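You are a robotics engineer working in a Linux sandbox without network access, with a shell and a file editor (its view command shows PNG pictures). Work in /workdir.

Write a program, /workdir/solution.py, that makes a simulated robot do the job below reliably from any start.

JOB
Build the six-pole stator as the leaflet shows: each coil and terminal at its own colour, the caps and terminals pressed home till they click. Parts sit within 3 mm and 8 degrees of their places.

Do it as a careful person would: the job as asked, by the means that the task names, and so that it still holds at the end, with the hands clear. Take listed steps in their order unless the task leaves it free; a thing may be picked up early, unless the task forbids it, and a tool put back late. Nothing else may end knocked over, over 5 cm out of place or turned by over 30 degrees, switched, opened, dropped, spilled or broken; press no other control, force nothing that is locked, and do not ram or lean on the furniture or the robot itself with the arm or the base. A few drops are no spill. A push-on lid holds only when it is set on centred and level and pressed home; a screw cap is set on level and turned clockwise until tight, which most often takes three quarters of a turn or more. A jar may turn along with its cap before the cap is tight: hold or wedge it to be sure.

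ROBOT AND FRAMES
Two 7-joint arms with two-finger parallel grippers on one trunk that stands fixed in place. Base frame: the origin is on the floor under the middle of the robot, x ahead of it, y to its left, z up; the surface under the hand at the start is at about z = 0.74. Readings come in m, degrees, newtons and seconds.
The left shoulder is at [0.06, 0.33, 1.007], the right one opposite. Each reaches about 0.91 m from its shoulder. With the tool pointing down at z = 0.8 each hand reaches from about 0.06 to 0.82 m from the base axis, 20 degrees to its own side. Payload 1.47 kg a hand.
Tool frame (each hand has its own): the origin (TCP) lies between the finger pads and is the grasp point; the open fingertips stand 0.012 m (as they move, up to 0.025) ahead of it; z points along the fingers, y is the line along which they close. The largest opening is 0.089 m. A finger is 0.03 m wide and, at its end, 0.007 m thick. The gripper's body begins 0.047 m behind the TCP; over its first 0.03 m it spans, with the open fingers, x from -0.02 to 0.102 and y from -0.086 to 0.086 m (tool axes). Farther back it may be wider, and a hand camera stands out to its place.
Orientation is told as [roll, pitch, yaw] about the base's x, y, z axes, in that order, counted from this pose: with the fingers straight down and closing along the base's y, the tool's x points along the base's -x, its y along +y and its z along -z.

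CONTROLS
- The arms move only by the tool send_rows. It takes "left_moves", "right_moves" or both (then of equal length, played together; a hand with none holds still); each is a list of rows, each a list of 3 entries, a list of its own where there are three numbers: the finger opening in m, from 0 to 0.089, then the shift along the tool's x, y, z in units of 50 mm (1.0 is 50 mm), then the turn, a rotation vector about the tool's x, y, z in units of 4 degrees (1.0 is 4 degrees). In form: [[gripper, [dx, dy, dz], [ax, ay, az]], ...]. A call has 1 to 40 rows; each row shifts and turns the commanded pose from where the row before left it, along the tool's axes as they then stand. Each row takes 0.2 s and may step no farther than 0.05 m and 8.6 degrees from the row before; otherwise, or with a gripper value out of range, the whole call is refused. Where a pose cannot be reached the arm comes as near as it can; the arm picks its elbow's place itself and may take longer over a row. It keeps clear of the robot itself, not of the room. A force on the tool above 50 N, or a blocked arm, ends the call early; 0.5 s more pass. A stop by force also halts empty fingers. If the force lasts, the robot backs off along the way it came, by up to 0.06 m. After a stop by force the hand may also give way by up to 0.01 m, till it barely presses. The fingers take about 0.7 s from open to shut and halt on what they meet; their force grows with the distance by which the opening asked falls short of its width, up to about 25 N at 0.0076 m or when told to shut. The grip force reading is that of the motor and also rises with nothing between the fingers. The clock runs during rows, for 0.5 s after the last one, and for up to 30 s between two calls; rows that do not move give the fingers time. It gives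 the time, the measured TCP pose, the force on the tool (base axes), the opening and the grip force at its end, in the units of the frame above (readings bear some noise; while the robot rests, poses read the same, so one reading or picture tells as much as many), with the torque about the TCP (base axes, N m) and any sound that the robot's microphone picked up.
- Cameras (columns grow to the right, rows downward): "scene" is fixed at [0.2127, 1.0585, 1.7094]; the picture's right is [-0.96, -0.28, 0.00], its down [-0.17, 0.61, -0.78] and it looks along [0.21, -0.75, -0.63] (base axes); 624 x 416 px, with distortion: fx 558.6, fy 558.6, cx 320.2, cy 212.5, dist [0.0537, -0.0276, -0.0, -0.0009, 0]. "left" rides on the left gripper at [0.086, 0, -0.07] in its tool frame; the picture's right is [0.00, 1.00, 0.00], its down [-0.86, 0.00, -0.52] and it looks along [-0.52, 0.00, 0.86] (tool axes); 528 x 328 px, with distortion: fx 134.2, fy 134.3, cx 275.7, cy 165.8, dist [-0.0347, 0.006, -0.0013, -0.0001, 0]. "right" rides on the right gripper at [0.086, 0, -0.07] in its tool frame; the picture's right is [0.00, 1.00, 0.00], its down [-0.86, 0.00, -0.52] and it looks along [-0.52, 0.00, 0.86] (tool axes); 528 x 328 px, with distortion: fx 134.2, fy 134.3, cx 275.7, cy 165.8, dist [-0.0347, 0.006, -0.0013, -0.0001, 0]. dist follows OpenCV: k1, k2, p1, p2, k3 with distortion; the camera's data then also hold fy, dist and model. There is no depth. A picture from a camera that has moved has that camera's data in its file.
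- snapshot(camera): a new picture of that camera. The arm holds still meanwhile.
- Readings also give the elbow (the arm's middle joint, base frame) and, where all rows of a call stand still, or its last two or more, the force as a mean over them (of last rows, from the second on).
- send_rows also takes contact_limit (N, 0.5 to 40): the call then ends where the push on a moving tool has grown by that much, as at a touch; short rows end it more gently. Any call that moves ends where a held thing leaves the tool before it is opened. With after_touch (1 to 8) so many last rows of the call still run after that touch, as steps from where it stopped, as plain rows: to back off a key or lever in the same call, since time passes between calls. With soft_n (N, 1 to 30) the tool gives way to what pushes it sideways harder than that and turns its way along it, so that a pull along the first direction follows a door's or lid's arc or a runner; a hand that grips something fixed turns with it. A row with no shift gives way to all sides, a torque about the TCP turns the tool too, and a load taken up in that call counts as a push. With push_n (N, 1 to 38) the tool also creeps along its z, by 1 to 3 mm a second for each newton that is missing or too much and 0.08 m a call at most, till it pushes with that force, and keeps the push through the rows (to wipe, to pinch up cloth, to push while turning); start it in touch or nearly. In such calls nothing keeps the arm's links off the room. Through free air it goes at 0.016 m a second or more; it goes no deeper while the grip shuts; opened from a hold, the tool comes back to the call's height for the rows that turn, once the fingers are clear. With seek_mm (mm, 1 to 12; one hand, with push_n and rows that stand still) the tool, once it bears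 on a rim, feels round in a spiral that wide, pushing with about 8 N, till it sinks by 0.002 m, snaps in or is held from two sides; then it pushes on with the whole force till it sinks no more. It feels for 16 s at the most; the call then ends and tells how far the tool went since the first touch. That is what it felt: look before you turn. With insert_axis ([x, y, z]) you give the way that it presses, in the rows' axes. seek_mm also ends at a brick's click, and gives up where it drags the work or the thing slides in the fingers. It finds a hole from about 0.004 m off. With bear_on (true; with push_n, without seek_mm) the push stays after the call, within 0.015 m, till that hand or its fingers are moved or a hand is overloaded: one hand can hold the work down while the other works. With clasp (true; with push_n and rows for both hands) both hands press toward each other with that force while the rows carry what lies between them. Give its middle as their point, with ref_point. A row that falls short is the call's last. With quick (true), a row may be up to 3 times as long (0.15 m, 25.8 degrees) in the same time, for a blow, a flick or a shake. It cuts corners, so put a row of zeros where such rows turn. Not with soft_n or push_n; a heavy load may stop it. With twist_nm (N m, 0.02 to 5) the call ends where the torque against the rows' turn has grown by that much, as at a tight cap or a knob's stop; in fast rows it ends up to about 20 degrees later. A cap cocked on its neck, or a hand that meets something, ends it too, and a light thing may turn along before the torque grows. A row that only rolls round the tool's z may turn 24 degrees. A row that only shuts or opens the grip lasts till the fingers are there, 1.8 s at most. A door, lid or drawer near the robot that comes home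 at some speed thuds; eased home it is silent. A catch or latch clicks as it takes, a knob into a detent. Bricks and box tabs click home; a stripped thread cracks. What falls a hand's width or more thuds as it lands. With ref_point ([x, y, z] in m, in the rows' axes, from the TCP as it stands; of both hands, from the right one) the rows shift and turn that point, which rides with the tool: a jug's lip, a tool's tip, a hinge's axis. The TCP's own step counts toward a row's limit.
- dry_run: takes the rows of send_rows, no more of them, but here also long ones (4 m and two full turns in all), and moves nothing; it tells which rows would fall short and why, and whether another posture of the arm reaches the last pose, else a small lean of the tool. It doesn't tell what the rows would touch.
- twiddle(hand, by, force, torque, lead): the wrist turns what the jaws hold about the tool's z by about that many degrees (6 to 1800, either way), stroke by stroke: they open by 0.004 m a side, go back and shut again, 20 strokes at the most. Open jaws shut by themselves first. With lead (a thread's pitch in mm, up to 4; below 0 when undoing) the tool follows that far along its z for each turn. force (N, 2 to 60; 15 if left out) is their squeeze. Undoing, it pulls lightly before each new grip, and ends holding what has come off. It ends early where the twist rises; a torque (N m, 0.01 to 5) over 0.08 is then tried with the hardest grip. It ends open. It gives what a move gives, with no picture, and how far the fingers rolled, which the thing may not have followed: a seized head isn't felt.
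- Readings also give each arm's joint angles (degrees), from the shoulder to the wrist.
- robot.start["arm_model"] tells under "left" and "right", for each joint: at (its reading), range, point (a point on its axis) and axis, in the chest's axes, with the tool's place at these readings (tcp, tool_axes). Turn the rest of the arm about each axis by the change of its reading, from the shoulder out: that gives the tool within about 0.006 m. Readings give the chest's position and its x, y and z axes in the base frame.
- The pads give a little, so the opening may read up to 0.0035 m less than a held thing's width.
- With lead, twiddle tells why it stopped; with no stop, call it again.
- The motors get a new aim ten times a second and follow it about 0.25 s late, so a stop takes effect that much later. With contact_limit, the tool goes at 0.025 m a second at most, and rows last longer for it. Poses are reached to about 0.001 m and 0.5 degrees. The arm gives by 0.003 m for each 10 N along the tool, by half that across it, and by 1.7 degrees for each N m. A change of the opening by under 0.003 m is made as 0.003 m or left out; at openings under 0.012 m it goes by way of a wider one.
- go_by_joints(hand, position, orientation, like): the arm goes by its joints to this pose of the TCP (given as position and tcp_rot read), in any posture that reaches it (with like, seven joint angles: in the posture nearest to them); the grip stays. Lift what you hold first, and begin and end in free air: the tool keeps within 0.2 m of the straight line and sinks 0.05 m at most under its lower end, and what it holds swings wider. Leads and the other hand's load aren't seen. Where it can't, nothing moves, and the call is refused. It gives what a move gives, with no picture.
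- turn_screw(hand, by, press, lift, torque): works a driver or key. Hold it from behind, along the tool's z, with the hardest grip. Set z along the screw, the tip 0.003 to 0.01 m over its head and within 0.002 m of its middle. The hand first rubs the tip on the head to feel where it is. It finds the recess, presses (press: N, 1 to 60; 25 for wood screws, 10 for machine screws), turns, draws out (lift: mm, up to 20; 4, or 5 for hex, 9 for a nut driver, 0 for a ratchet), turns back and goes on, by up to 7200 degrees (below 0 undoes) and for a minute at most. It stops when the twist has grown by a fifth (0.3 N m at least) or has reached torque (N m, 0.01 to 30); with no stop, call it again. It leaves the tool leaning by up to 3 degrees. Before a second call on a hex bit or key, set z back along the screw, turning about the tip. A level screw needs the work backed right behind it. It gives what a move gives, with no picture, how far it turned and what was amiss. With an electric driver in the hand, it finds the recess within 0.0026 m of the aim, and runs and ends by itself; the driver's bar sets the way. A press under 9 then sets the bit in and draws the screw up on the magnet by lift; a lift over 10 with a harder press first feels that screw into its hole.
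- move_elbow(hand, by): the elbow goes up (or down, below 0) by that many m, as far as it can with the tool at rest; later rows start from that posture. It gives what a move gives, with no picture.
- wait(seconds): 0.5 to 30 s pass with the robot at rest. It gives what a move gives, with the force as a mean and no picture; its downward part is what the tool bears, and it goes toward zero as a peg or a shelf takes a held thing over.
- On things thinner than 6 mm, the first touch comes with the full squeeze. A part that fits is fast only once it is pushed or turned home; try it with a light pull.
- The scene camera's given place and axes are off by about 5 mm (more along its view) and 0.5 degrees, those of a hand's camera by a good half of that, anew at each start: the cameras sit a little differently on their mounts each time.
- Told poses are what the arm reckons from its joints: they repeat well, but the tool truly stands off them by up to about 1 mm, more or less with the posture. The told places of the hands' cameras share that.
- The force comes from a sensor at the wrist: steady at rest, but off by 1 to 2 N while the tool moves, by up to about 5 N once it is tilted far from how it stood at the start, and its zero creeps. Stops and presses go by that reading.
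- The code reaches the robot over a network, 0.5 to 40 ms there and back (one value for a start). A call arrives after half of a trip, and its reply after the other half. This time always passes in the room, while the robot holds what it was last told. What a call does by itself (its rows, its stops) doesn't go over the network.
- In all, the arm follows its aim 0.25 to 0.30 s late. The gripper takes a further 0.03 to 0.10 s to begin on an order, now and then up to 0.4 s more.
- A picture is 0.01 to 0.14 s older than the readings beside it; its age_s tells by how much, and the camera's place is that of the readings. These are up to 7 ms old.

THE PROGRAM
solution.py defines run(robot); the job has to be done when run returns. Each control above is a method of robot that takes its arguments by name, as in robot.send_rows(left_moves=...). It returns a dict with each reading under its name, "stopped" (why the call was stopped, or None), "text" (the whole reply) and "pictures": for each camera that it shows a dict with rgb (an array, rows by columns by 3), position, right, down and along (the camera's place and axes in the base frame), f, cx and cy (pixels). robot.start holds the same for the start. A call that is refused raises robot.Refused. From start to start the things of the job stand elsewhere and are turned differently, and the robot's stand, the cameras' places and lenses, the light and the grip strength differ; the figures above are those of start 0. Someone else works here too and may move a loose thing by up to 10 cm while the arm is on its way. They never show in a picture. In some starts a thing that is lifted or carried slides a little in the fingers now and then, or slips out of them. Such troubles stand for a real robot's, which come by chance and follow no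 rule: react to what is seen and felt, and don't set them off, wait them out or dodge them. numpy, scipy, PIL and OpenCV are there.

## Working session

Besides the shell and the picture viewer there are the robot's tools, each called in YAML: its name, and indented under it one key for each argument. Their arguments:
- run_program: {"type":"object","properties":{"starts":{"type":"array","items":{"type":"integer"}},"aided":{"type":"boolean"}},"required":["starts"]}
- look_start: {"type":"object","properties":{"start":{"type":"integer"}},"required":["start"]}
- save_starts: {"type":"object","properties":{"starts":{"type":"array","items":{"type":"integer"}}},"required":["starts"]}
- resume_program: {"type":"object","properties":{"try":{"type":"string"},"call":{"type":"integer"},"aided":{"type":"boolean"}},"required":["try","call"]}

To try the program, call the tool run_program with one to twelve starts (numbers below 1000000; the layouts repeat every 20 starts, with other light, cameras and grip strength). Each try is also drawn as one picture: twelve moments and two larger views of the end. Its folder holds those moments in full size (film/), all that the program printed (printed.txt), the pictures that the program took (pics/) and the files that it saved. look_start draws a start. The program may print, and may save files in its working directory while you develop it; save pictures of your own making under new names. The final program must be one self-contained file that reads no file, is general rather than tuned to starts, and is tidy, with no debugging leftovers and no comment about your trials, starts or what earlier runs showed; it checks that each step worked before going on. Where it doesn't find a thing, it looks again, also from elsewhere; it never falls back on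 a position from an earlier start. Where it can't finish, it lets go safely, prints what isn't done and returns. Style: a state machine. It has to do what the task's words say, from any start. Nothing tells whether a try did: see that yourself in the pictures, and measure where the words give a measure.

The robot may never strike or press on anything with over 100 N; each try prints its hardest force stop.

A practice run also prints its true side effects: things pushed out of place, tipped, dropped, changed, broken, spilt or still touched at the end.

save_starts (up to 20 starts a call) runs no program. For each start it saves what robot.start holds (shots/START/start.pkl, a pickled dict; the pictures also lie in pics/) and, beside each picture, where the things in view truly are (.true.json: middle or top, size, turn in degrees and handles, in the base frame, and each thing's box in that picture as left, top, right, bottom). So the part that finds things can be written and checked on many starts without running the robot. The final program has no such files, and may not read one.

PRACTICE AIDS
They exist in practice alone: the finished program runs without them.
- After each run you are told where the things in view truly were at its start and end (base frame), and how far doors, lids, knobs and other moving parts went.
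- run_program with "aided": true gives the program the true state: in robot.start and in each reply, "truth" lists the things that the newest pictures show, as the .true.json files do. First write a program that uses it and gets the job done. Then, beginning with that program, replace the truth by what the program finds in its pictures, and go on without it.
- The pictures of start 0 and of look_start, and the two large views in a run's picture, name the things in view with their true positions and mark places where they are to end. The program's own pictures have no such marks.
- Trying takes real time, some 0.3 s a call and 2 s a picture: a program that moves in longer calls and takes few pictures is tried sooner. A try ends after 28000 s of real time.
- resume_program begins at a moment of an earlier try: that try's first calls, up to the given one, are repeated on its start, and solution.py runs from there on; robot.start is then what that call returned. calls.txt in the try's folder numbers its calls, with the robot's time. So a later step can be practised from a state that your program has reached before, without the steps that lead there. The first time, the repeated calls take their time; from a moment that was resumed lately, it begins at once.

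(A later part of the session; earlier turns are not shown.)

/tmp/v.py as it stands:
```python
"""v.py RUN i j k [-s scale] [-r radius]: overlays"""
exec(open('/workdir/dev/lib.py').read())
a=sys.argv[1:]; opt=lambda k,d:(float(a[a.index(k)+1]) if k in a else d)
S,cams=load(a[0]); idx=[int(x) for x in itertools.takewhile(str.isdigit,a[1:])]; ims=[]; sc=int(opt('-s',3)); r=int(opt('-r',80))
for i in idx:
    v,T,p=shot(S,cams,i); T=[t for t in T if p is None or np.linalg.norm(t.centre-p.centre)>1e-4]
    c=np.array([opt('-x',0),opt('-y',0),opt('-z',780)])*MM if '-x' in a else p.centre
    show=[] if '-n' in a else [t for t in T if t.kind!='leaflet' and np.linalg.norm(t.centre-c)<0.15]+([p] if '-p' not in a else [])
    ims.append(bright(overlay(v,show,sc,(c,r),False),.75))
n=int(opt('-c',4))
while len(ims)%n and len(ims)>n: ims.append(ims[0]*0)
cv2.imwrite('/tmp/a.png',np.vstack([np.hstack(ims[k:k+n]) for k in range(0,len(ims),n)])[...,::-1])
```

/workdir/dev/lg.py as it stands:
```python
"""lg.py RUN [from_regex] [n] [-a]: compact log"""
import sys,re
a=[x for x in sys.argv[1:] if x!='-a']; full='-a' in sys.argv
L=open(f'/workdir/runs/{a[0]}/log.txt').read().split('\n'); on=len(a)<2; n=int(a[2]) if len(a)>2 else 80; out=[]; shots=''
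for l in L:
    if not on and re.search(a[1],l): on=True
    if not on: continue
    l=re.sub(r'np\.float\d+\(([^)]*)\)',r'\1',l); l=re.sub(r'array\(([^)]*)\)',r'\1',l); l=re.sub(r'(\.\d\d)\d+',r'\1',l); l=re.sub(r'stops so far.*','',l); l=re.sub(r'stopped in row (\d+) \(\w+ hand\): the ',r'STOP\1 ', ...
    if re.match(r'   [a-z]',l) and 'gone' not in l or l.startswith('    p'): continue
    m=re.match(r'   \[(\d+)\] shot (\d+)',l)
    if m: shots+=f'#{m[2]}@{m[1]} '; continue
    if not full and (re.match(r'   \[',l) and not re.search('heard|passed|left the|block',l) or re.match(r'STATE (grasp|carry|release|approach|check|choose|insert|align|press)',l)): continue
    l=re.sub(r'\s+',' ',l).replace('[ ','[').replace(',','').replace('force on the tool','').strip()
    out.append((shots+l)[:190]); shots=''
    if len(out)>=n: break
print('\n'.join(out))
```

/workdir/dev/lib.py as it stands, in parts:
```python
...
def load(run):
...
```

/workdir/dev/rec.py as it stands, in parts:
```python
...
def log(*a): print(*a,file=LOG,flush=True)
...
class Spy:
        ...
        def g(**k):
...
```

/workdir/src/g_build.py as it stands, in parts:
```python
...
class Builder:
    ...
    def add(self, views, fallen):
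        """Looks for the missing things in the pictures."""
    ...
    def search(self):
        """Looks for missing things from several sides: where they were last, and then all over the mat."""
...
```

View /workdir/runs/019_start125/film.png

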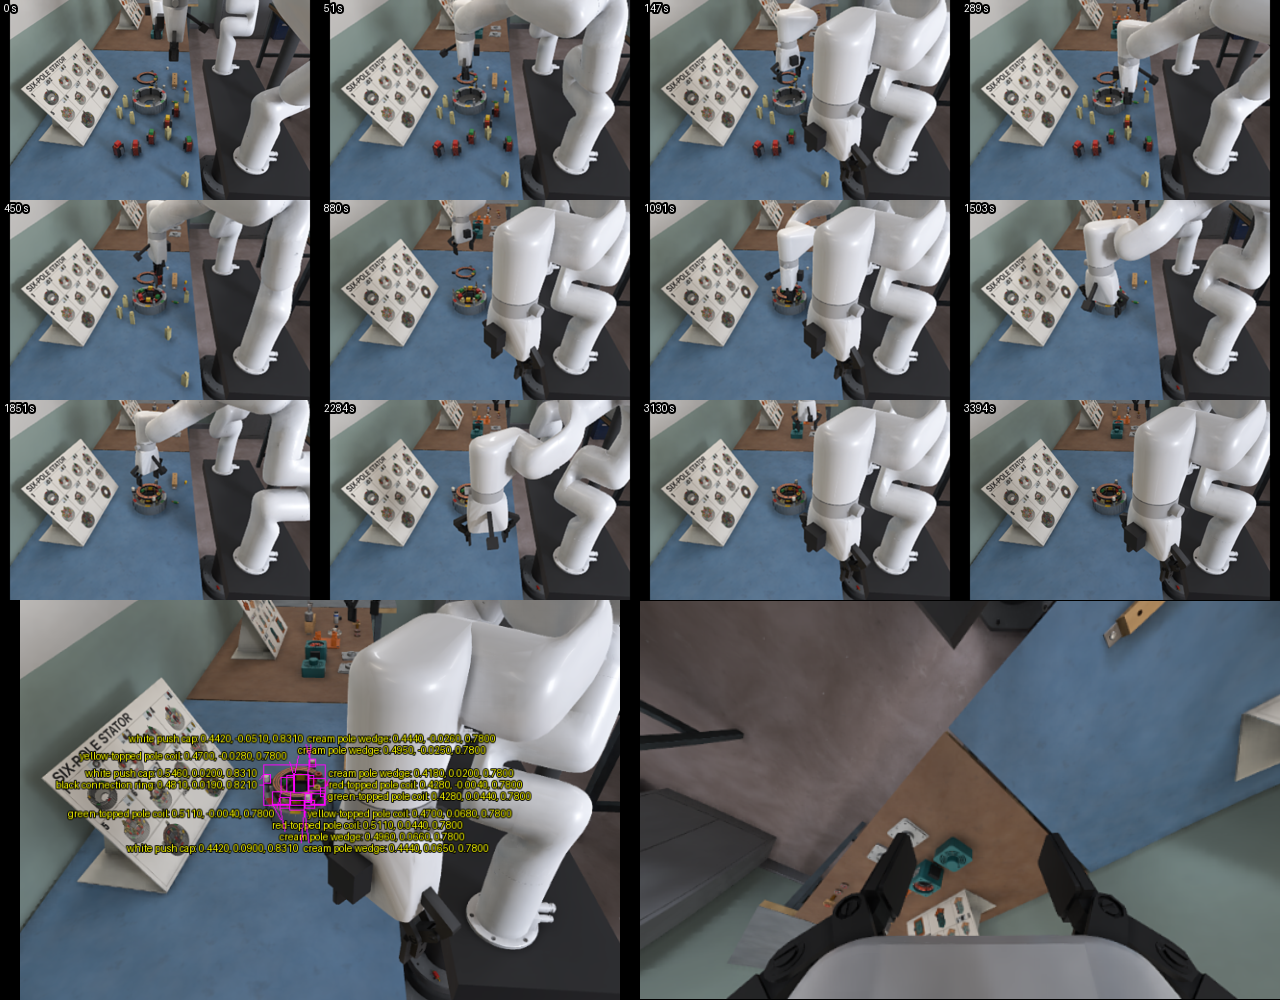

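```bash
cd /workdir; python3 - <<'EOF'
import pickle
S=pickle.load(open('runs/019_start125/shots.pkl','rb')); seen=set()
for i,s in enumerate(S[140:],140):
    for t in s['truth'] or []:
        if 'red phase' in t['name'] and str(t['centre']) not in seen: seen.add(str(t['centre'])); print(i,t['centre'],t['foot_top_z'])
EOF
grep -h "left the tool" runs/019_*/log.txt | grep -v "n4 " | sed 's/np.float64//; s/  */ /g' | cut -c1-150 | head -20; python3 dev/lg.py 019_start128 'plan wedge .*tilt  [89]' 40 -a | cut -c1-170 | grep -v '^STATE'
```

```text
 [103] send l t247 n16 [414.4 159.7 928.9] [1.1, 0.3, 136.0] F [-0.4, 0.4, 0.1] w 0.0 stopped in row 6 (left hand): the held thing left the tool; hear
 [267] send l t515 n40 [531.8 157.5 847.7] [0.2, -0.1, 16.7] F [0.6, -0.6, 0.0] w 0.0 stopped in row 1 (left hand): the held thing left the tool; 
 [483] send r t920 n16 [514.2 -25.1 872.8] [-0.3, -0.3, -32.9] F [-0.3, -0.3, -0.9] w 0.0 stopped in row 12 (right hand): the held thing left the tool
 [630] send r t1190 n40 [326.3 -90.6 895.2] [41.0, 12.1, 178.5] F [-1.1, -0.2, 0.1] w 0.0 stopped in row 19 (right hand): the held thing left the tool
 [632] send r t1152 n20 [ 409.8 -199.7 868.2] [0.0, -30.1, -179.4] F [0.1, 0.6, -0.8] w 0.0 stopped in row 4 (right hand): the held thing left the too
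 [287] send l t547 n40 [401.8 42.9 928.9] [1.8, 3.3, -107.6] F [-0.4, 0.8, -0.9] w 0.0 stopped in row 32 (left hand): the held thing left the tool; he
 [421] send r t794 n16 [ 487.4 -103. 876. ] [-0.1, 0.2, -96.4] F [-0.2, 0.1, -1.0] w 0.0 stopped in row 11 (right hand): the held thing left the tool 
plan wedge 410.9 75.9 8.6 yaw -119.0 tilt 88.7 left None cost 7.9 pick [2.1 58.7 62.9] goal [418.9 100. 740. ] [0. -30. 180.]
[371] send l t706 n15 [455. 152.9 882.3] [1.6 58.5 62.3] F [0.1 0.3 0.3] w 41.6
[372] send l t708 n8 [454.8 151.9 846.1] [1.7 58.5 62.3] F [0.4 0.6 0.3] w 41.6
[373] send l t709 n2 [454.7 153.8 845.2] [2.6 58.7 63.6] F [0.3 0.7 0.0] w 41.6
#81@374 [375] send l t712 n11 [454.3 153.4 789.8] [2.5 58.7 63.5] F [0.5 0.5 0.2] w 41.6
#82@376 refined [(1.78 0.83) (1.36 0.46) (1.45 0.54) (1.38 0.45) (1.43 0.51) (1.23 0.35)]
seen wedge 411.1 76.0 8.6 yaw -118.9 tilt 88.8 0.82 (0.95 1472.47) [0.2 0.2]
[377] send l t714 n3 [447.5 142.3 783.9] [1.5 58.9 62.6] F [0.5 0.7 0.2] w 41.6
[378] send l t715 n2 [448.5 142.3 783.9] [1.4 59.0 62.6] F [0.3 0.9 0.0] w 41.6
[379] send l t717 n7 [438. 123.3 771.2] [1.9 58.6 63.0] F [0.0 0.8 0.4] w 41.6
[380] send l t718 n2 [438. 123.5 770.1] [1.9 58.6 62.9] F [0.2 0.3 0.3] w 41.6
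[381] send l t719 n3 [438.7 124. 771.1] [1.6 58.6 62.7] F [0.2 1.0 3.2] w 23.2
#83@382 held 0.83 (0.85 1107.59) ([-0.9 -0.4 0.3] [0.1 -0.1 -0.4])
[383] send l t721 n4 [438.4 123.8 789.7] [1.8 58.6 62.9] F [0.5 0.7 0.0] w 0.0 STOP4 held thing left the tool;
[384] send l t722 n4 [437.7 124.6 819.7] [1.9 58.6 62.9] F [0.1 0.6 -0.2] w 0.0
[385] send l t726 n15 [427.9 105.5 920. ] [0.4 0.1 0.0] F [-0.7 0.5 -0.6] w 88.7
[386] send l t727 n2 [429.3 105.9 919.9] [-0.2 0.1 0.1] F [-0.6 0.7 -0.6] w 88.7
#84@387 [388] send l t730 n14 [429.4 106.8 920.2] [-0.1 0.0 90.2] F [-0.5 0.4 -0.6] w 88.7
[389] send l t731 n2 [428.2 105.7 920.1] [-0.1 0.0 90.1] F [-0.6 0.6 -0.7] w 88.7
#85@390 [391] send l t734 n14 [429. 105.4 920. ] [0.2 0.0 179.9] F [-0.7 0.6 -0.8] w 88.7
[392] send l t735 n2 [428.1 106.1 920.2] [0.2 0.0 179.9] F [-0.5 0.6 -0.6] w 88.7
#86@393 [394] send l t741 n24 [428.4 105.1 919.9] [-0.1 -0.1 -89.9] F [-1.0 0.4 -0.5] w 88.7
[395] send l t742 n2 [428.6 106.2 919.9] [-0.1 -0.2 -89.9] F [-0.7 0.6 -0.9] w 88.7
#87@396 found wedge 410.9 77.3 9.0 yaw -119.8 tilt 90.0 0.95
refined [(1.72 0.76) (1.42 0.5) (1.47 0.54) (1.36 0.42) (1.46 0.53) (1.33 0.42)]
added wedge 410.8 76.2 8.5 yaw -118.8 tilt 89.1 0.76
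missing [] [200. -668. 888. 504.] [([-1.1 -0.  -4.5] [-1.6 2.1 1.7]) ([-1.1 -1.  0.1] [-0.7 0.2 -0.5])]
plan wedge 410.8 76.2 8.5 yaw -118.8 tilt 89.1 left None cost 7.9 pick [2.3 59.1 63.3] goal [418.9 100. 740. ] [0. -30. 180.]
[397] send l t755 n37 [453.9 154.2 885.8] [2.3 59.0 63.1] F [0.3 0.6 0.0] w 41.2
[398] send l t758 n9 [455. 153.4 845.2] [2.3 59.0 63.1] F [0.4 0.5 -0.1] w 41.2
[399] send l t759 n2 [454.5 153.4 844.9] [2.3 59.0 63.2] F [0.4 0.3 -0.1] w 41.2
#88@400 [401] send l t762 n11 [454.1 153.6 788.9] [2.3 59.0 63.1] F [0.5 0.4 -0.2] w 41.2
#89@402 refined [(1.04 0.65) (0.72 0.37) (0.81 0.45) (0.74 0.36) (0.78 0.42) (0.67 0.33)]
seen wedge 410.9 76.2 8.4 yaw -118.7 tilt 88.8 0.64 (-0.25 1474.88) [0.1 0.4]
```

```bash
cd /workdir; python3 /tmp/v.py 019_start128 81 82 83 84 88 89 90 91 -x 428 -y 105 -z 750 -r 55 -s 3 -n -p; python3 dev/lg.py 019_start127 'plan red terminal' 75 | cut -c1-170 | grep -v '^STATE' | grep -v refined | grep -v 'held '
```

```text
plan red terminal 285.0 -180.4 15.2 yaw -176.1 tilt 99.7 right None cost 9.7 pick [9.7 0. 93.9] goal [384. -190.7 747. ] [0. 0. 60.]
seen red terminal 285.3 -173.6 11.6 yaw 178.6 tilt 102.2 0.81 (0.67 322.07) [7.6 11.7]
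plan green terminal 270.5 -97.3 7.0 yaw 54.8 tilt 90.0 right None cost 4.5 pick [-0. 0. -125.2] goal [381.5 -200. 747. ] [-0. -0. 0.]
seen green terminal 271.2 -97.0 7.0 yaw 54.4 tilt 90.0 0.80 (0.73 465.33) [0.8 0.4]
plan green terminal 381.4 -200.5 7.0 yaw -180.0 tilt 90.0 right None cost 4.4 pick [0. -30. 180.] goal [381.5 -200. 747. ] [0. -30. 180.]
#104@521 gone red terminal 285.3 -173.6 11.6 yaw 178.6 tilt 102.2 -0.03 88.11
#105@523 #106@526 #107@528 #108@530 found red terminal 286.1 -177.1 7.0 yaw -178.5 tilt 90.0 0.56
added red terminal 285.0 -175.6 10.2 yaw 174.9 tilt 92.5 0.59
missing [] [200. -620. 888. 556.] [([3.4 2.4 -9.2] [-0.8 2.4 2.1]) ([-0.4 -0.6 -2.5] [-1.8 0.7 -0.2])]
plan red terminal 285.0 -175.6 10.2 yaw 174.9 tilt 92.5 right None cost 9.6 pick [2.5 0. 84.9] goal [490.8 -164. 747. ] [0. 0. 30.]
seen red terminal 285.2 -176.0 15.2 yaw 174.9 tilt 98.8 0.64 (0.60 348.70) [5. 7.3]
plan red terminal 285.2 -176.0 15.2 yaw 174.9 tilt 98.8 right None cost 9.7 pick [8.8 0. 84.9] goal [490.8 -164. 747. ] [0. -0. 30.]
seen red terminal 286.0 -176.4 17.7 yaw 177.1 tilt 107.5 0.62 (0.62 333.83) [2.7 9.2]
plan green terminal 381.4 -200.5 7.0 yaw -180.0 tilt 90.0 right None cost 4.4 pick [0. -30. 180.] goal [381.5 -200. 747. ] [0. -30. 180.]
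seen green terminal 381.1 -200.8 7.0 yaw -179.9 tilt 90.0 0.73 (0.54 405.63) [0.4 0.1]
plan green terminal 382.0 -199.9 7.0 yaw -180.0 tilt 90.0 right None cost 4.4 pick [0. -30. 180.] goal [381.5 -200. 747. ] [0. -30. 180.]
seen green terminal 383.9 -200.1 7.0 yaw -179.2 tilt 90.0 0.73 (0.56 413.47) [1.8 0.8]
plan green terminal 382.3 -200.2 7.0 yaw -180.0 tilt 90.0 right None cost 4.4 pick [0. -30. 180.] goal [381.5 -200. 747. ] [0. -30. 180.]
seen green terminal 384.1 -200.0 7.0 yaw -179.6 tilt 90.0 0.67 (0.51 414.36) [1.8 0.4]
plan green terminal 382.0 -199.9 7.0 yaw -180.0 tilt 90.0 right None cost 4.4 pick [0. -30. 180.] goal [381.5 -200. 747. ] [0. -30. 180.]
seen green terminal 384.7 -199.1 7.0 yaw 179.0 tilt 90.0 0.69 (0.55 417.79) [2.8 1. ]
plan green terminal 382.0 -200.6 7.0 yaw -180.0 tilt 90.0 right None cost 4.4 pick [0. -30. 180.] goal [381.5 -200. 747. ] [0. -30. 180.]
seen green terminal 383.9 -200.0 7.0 yaw -180.0 tilt 90.0 0.70 (0.51 413.00) [2. 0.]
#128@636 #129@639 #130@641 #131@644 found green terminal 456.7 -197.0 7.0 yaw 1.8 tilt 90.0 0.78
added green terminal 456.3 -197.1 7.0 yaw 2.7 tilt 90.0 0.77
missing [] [200. -620. 888. 556.] [([3.4 2.4 -9.2] [-0.8 2.4 2.1]) ([-0.4 -0.6 -2.5] [-1.8 0.7 -0.2])]
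NONE red terminal 286.0 -176.4 17.7 yaw 177.1 tilt 107.5
#132@647 #133@650 #134@653 #135@656 found red terminal 285.5 -177.5 7.0 yaw -178.8 tilt 90.0 0.59
added red terminal 285.6 -175.0 9.5 yaw 174.2 tilt 92.8 0.58
missing [] [200. -620. 888. 556.] [([3.4 2.4 -9.2] [-0.8 2.4 2.1]) ([-0.4 -0.6 -2.5] [-1.8 0.7 -0.2])]
plan red terminal 285.6 -175.0 9.5 yaw 174.2 tilt 92.8 right None cost 9.6 pick [2.8 0. 84.2] goal [384. -270.7 747. ] [0. 0. 60.]
seen red terminal 285.4 -176.3 14.6 yaw 178.0 tilt 99.6 0.65 (0.57 346.24) [5.3 7.9]
plan red terminal 285.4 -176.3 14.6 yaw 178.0 tilt 99.6 right None cost 9.7 pick [9.6 0. 88. ] goal [384. -270.7 747. ] [0. 0. 60.]
seen red terminal 285.8 -176.4 14.4 yaw 178.1 tilt 101.3 0.64 (0.66 326.30) [0.4 3. ]
plan red terminal 384.2 -271.3 7.0 yaw 150.0 tilt 90.0 right Step(kind='terminal' colour='red' angle=210) cost 4.6 pick [-0. 60. -30.] goal [375.3 -56.4 817.2] [0.1 -29.8
seen red terminal 381.0 -276.5 7.0 yaw 153.6 tilt 90.0 0.76 (0.72 404.49) [6.1 3.6]
plan red terminal 381.0 -276.5 7.0 yaw 153.6 tilt 90.0 right Step(kind='terminal' colour='red' angle=210) cost 4.6 pick [0. 60. -26.4] goal [375.3 -56.4 817.2] [0.1 -29.8
seen red terminal 380.8 -276.4 7.0 yaw 153.7 tilt 90.0 0.75 (0.70 407.37) [0.2 0.2]
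#146@705 base [-0.8 -0.2 -0.1] ring 420.4 -30.3 74.9 yaw -0.2 tilt 0.2
peck (0.0 0.0) [0.7 0. 1.5]
```

View /tmp/a.png

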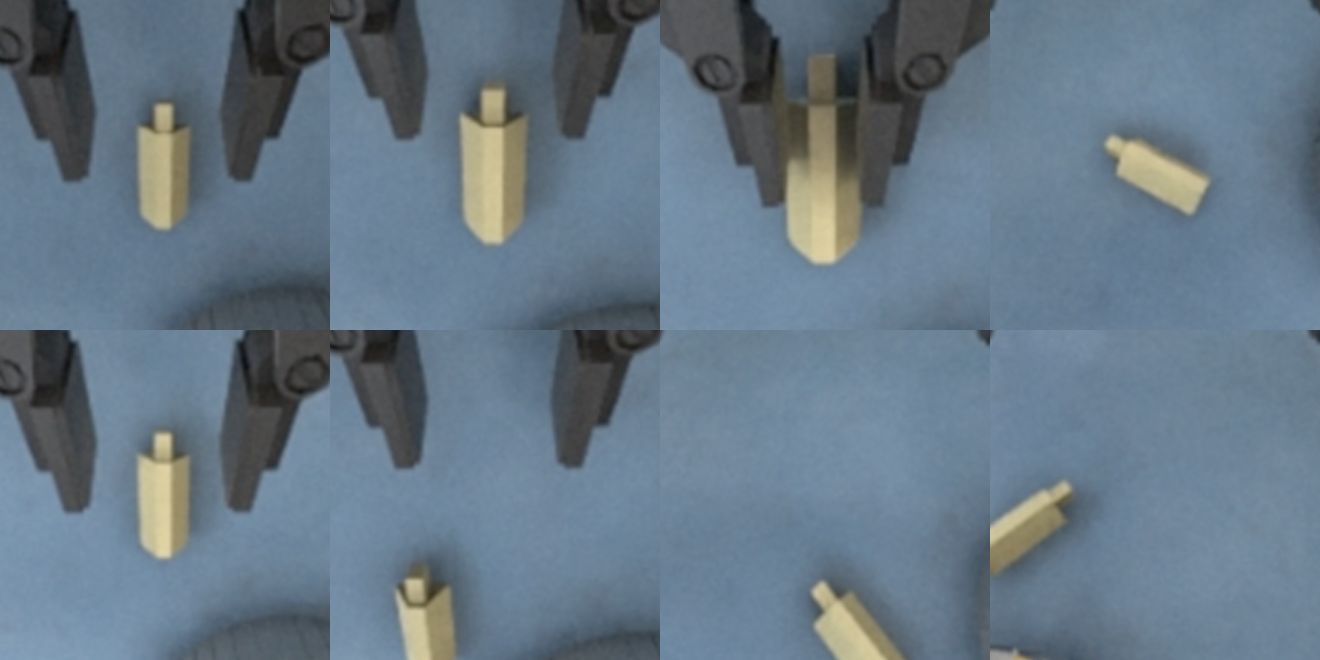

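```bash
cd /workdir; python3 - <<'EOF'
import pickle
S=pickle.load(open('runs/019_start127/shots.pkl','rb')); seen=set()
for i,s in enumerate(S):
    for t in s['truth'] or []:
        if 'red phase' in t['name'] and str(t['centre']) not in seen: seen.add(str(t['centre'])); print(i,t['centre'],t['foot_top_z'],t['yaw'],t['size'])
print([(i,s['tag']) for i,s in enumerate(S) if s['part'] and s['part'][:2]==('terminal','red')][:14])
EOF
grep -E "block|red terminal" runs/019_start127/log.txt | head -6; python3 /tmp/v.py 019_start127 98 99 105 106 109 110 111 112 -x 297 -y -178 -z 750 -r 32 -s 5 -p
```

```text
[(99, 'approach'), (100, 'approach'), (109, 'approach'), (110, 'approach'), (111, 'approach'), (112, 'approach'), (136, 'approach'), (137, 'approach'), (138, 'approach'), (139, 'approach'), (140, 'grasp'), (141, 'approach'), (142, 'approach'), (143, 'approach')]
    found block              300.0  -246.6   0.0 yaw -178.6 tilt   0.0 0.5960219597872902
    found red terminal       284.4  -182.6   7.0 yaw -173.6 tilt  90.0 0.6325273923961973
    added block              300.2  -245.0  -0.0 yaw -180.0 tilt   0.0 0.94
    added red terminal       285.0  -180.4  15.2 yaw -176.1 tilt  99.7 0.65
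   block              300.2  -245.0  -0.0 yaw -180.0 tilt   0.0
   red terminal       285.0  -180.4  15.2 yaw -176.1 tilt  99.7
```

View /tmp/a.png

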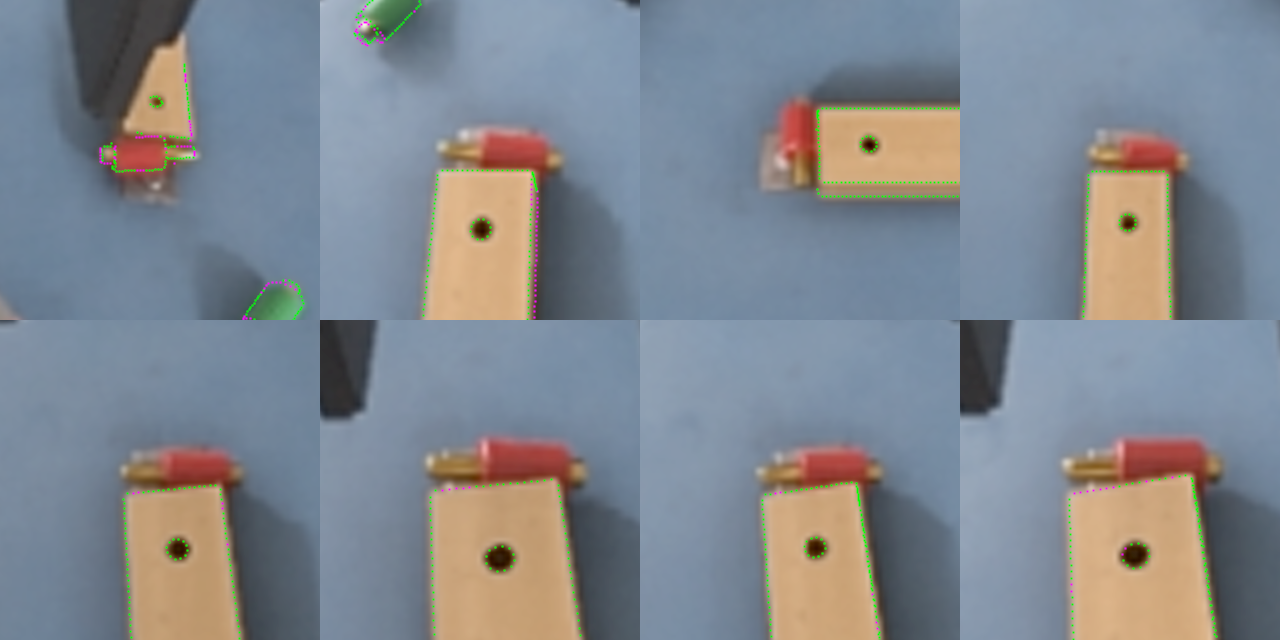

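```bash
cd /workdir; cat > dev/pk.py <<'EOF'
import re,sys,glob
for d in sorted(sum((glob.glob(f'/workdir/runs/{a}*') for a in sys.argv[1:]),[])):
    out=[]; cur=None
    for l in open(d+'/log.txt'):
        if l.startswith('  plan'):
            k=[x for x in l.split() if x in('coil','wedge','ring','cap','terminal')][0]; g=re.findall(r'\[([^\]]*)\]',l)[-1].split(); cur=[k[:2]+('L' if 'left' in l else 'R')+'%.0f'%float(g[2]),0,None]; out.append(cur)
        elif l.startswith('  peck'): cur[1]+=1; cur[2]=re.search(r'\((.*?)\)',l)[1].replace(' ','').replace('-0.0','0').replace('0.0','0')
    print(d[-3:],' '.join(f'{a}'+(f'({o})' if n>1 else '') for a,n,o in out if n and a[:2]!='we'))
EOF
python3 dev/pk.py 019; grep -h "^missing" runs/019_*/log.txt | awk '!s[substr($0,length($0)-60)]++' | sed 's/array//g; s/  */ /g' | cut -c38-160
```

```text
120 coR-90 coL90 coL150(0,-0.8) coL150(0,-0.8) coL-150(0,-0.8) coL30 riR146(-1.1,0) caR0 caR112 caR-82(-1.1,-0.8) teR15 teR-30 teR-60
121 coR-90 coL90(0,0.8) coL-30 coL150 coL-150 coL30 riR-146 caR-172(-1.1,0) caR150(-1.1,0) caR112 teR-150(0,0.8) teR0 teR-150(-1.1,0)
122 coR-90 coR90 coR150 coL-30 coL-150 coL30 riR-34 caR-0 caR142(1.1,0) caR-82 teR15 teR0 teR-60
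123 coR-90(0,-0.8) coR90 coR150(-1.1,0) coR-30 coL30 coL-150(-1.1,-0.8) riR-34 caR-98(-1.1,0) caR-180(-2.2,0) caR98(0,0.8) teR15 teR-30(-1.1,0) teR-60(-1.1,0)
124 coR-90 coL90(-1.1,0) coL150 coL150 coL-150(-1.1,-0.8) coL30 riR146 caR60 caR112(0,0.8) caR8(1.1,0) teR-150(-1.1,0) teR-30 teR-30
125 coR-90 coL90 coL150 coL150 coL-150 coL-150 riR-146 caR-0 caR172 caR-82
126 coR-90 coR90 coR150(0,0.8) coL-30 coL-150(-1.1,0) coL30 riR146 caR150 caR-98 caR-82(-1.1,0) teR-150 teR-30 teR-60
127 coR90 coL-90 coL-30 coL150 coL-150 coL-150(-1.1,0) riR-146 caR-0 caR142 caR-82(-1.1,-0.8) teR13 teR-0 teR-30(-1.1,0)
128 coR-90(0,-0.8) coR90 coR-30 coL150 coL-150 coL30
129 coL90 coL90 coL-30 coL150 coL-150 coL30 riL146(1.1,0) caR172 caR-0 caR-112(-1.1,0) teR15(1.1,0) teL0 teR-150(-1.1,0)
130 coR90 coL-90 coL150(-1.1,0) coL150 coL-150 coL30 riL34 caR-0 caR-112(-1.1,0) caR-98(-1.1,0) teR15 teR-0 teR-30
131 coR90 coL-90 coL150 coL150 coL-150(-1.1,0) coL30 riL172(1.1,0) caR-172 caR82 caR180 teL15 teR0 teL-60
([-3.6, 1.7, 3.1]), ([0.5, 1.1, 1.6])), (([-1.3, 2.5, -0.1]), ([-2. , 3.5, -0.9]))]
([ 0.9, -1. , -7. ]), ([-2.8, 2.4, 2.8])), (([ 3.7, 1.1, -4.5]), ([-0.7, -1.7, -1.9]))]
([-1.7, 2.6, 1.2]), ([-0.5, 0.6, 1.8])), (([-1.4, -0.6, -4.8]), ([-4.2, 2.6, 1. ]))]
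([-0.9, -1.7, -3.8]), ([-1.2, 3.4, -2.2])), (([-0. , 0.5, -4.1]), ([-1.5, -0.3, -0.5]))]
([-1.2, -0.4, 1.9]), ([-2.8, -1.9, 1.1])), (([ 2. , -1.1, -0.5]), ([-2.4, 2.8, 0.2]))]
([ 2.3, -2.1, -0.8]), ([ 0.8, 0.7, -1.3])), (([-2.3, -0.3, 1.8]), ([-1.8, 1.9, -0.4]))]
([-1.2, 1.7, -1.9]), ([-1.8, 3.2, 3.4])), (([ 2.1, 0.2, -6.7]), ([1.5, 3.1, 3.3]))]
([ 3.4, 2.4, -9.2]), ([-0.8, 2.4, 2.1])), (([-0.4, -0.6, -2.5]), ([-1.8, 0.7, -0.2]))]
([-1.1, -0. , -4.5]), ([-1.6, 2.1, 1.7])), (([-1.1, -1. , 0.1]), ([-0.7, 0.2, -0.5]))]
([ 2. , -0.7, -5.3]), ([-0.6, 1.4, -1.6])), (([-1.1, 2.1, 0. ]), ([2.1, 0.8, 2.8]))]
([1.5, 0.3, 0.2]), ([1.6, 5.1, 0.5])), (([ 0.3, -0.8, 1.5]), ([-1.6, -1.1, 3. ]))]
([ 2.2, 2.2, -2.5]), ([-0.4, -4.7, -0.8])), (([-2. , -1.7, -0.5]), ([2.1, 1. , 1.2]))]
```

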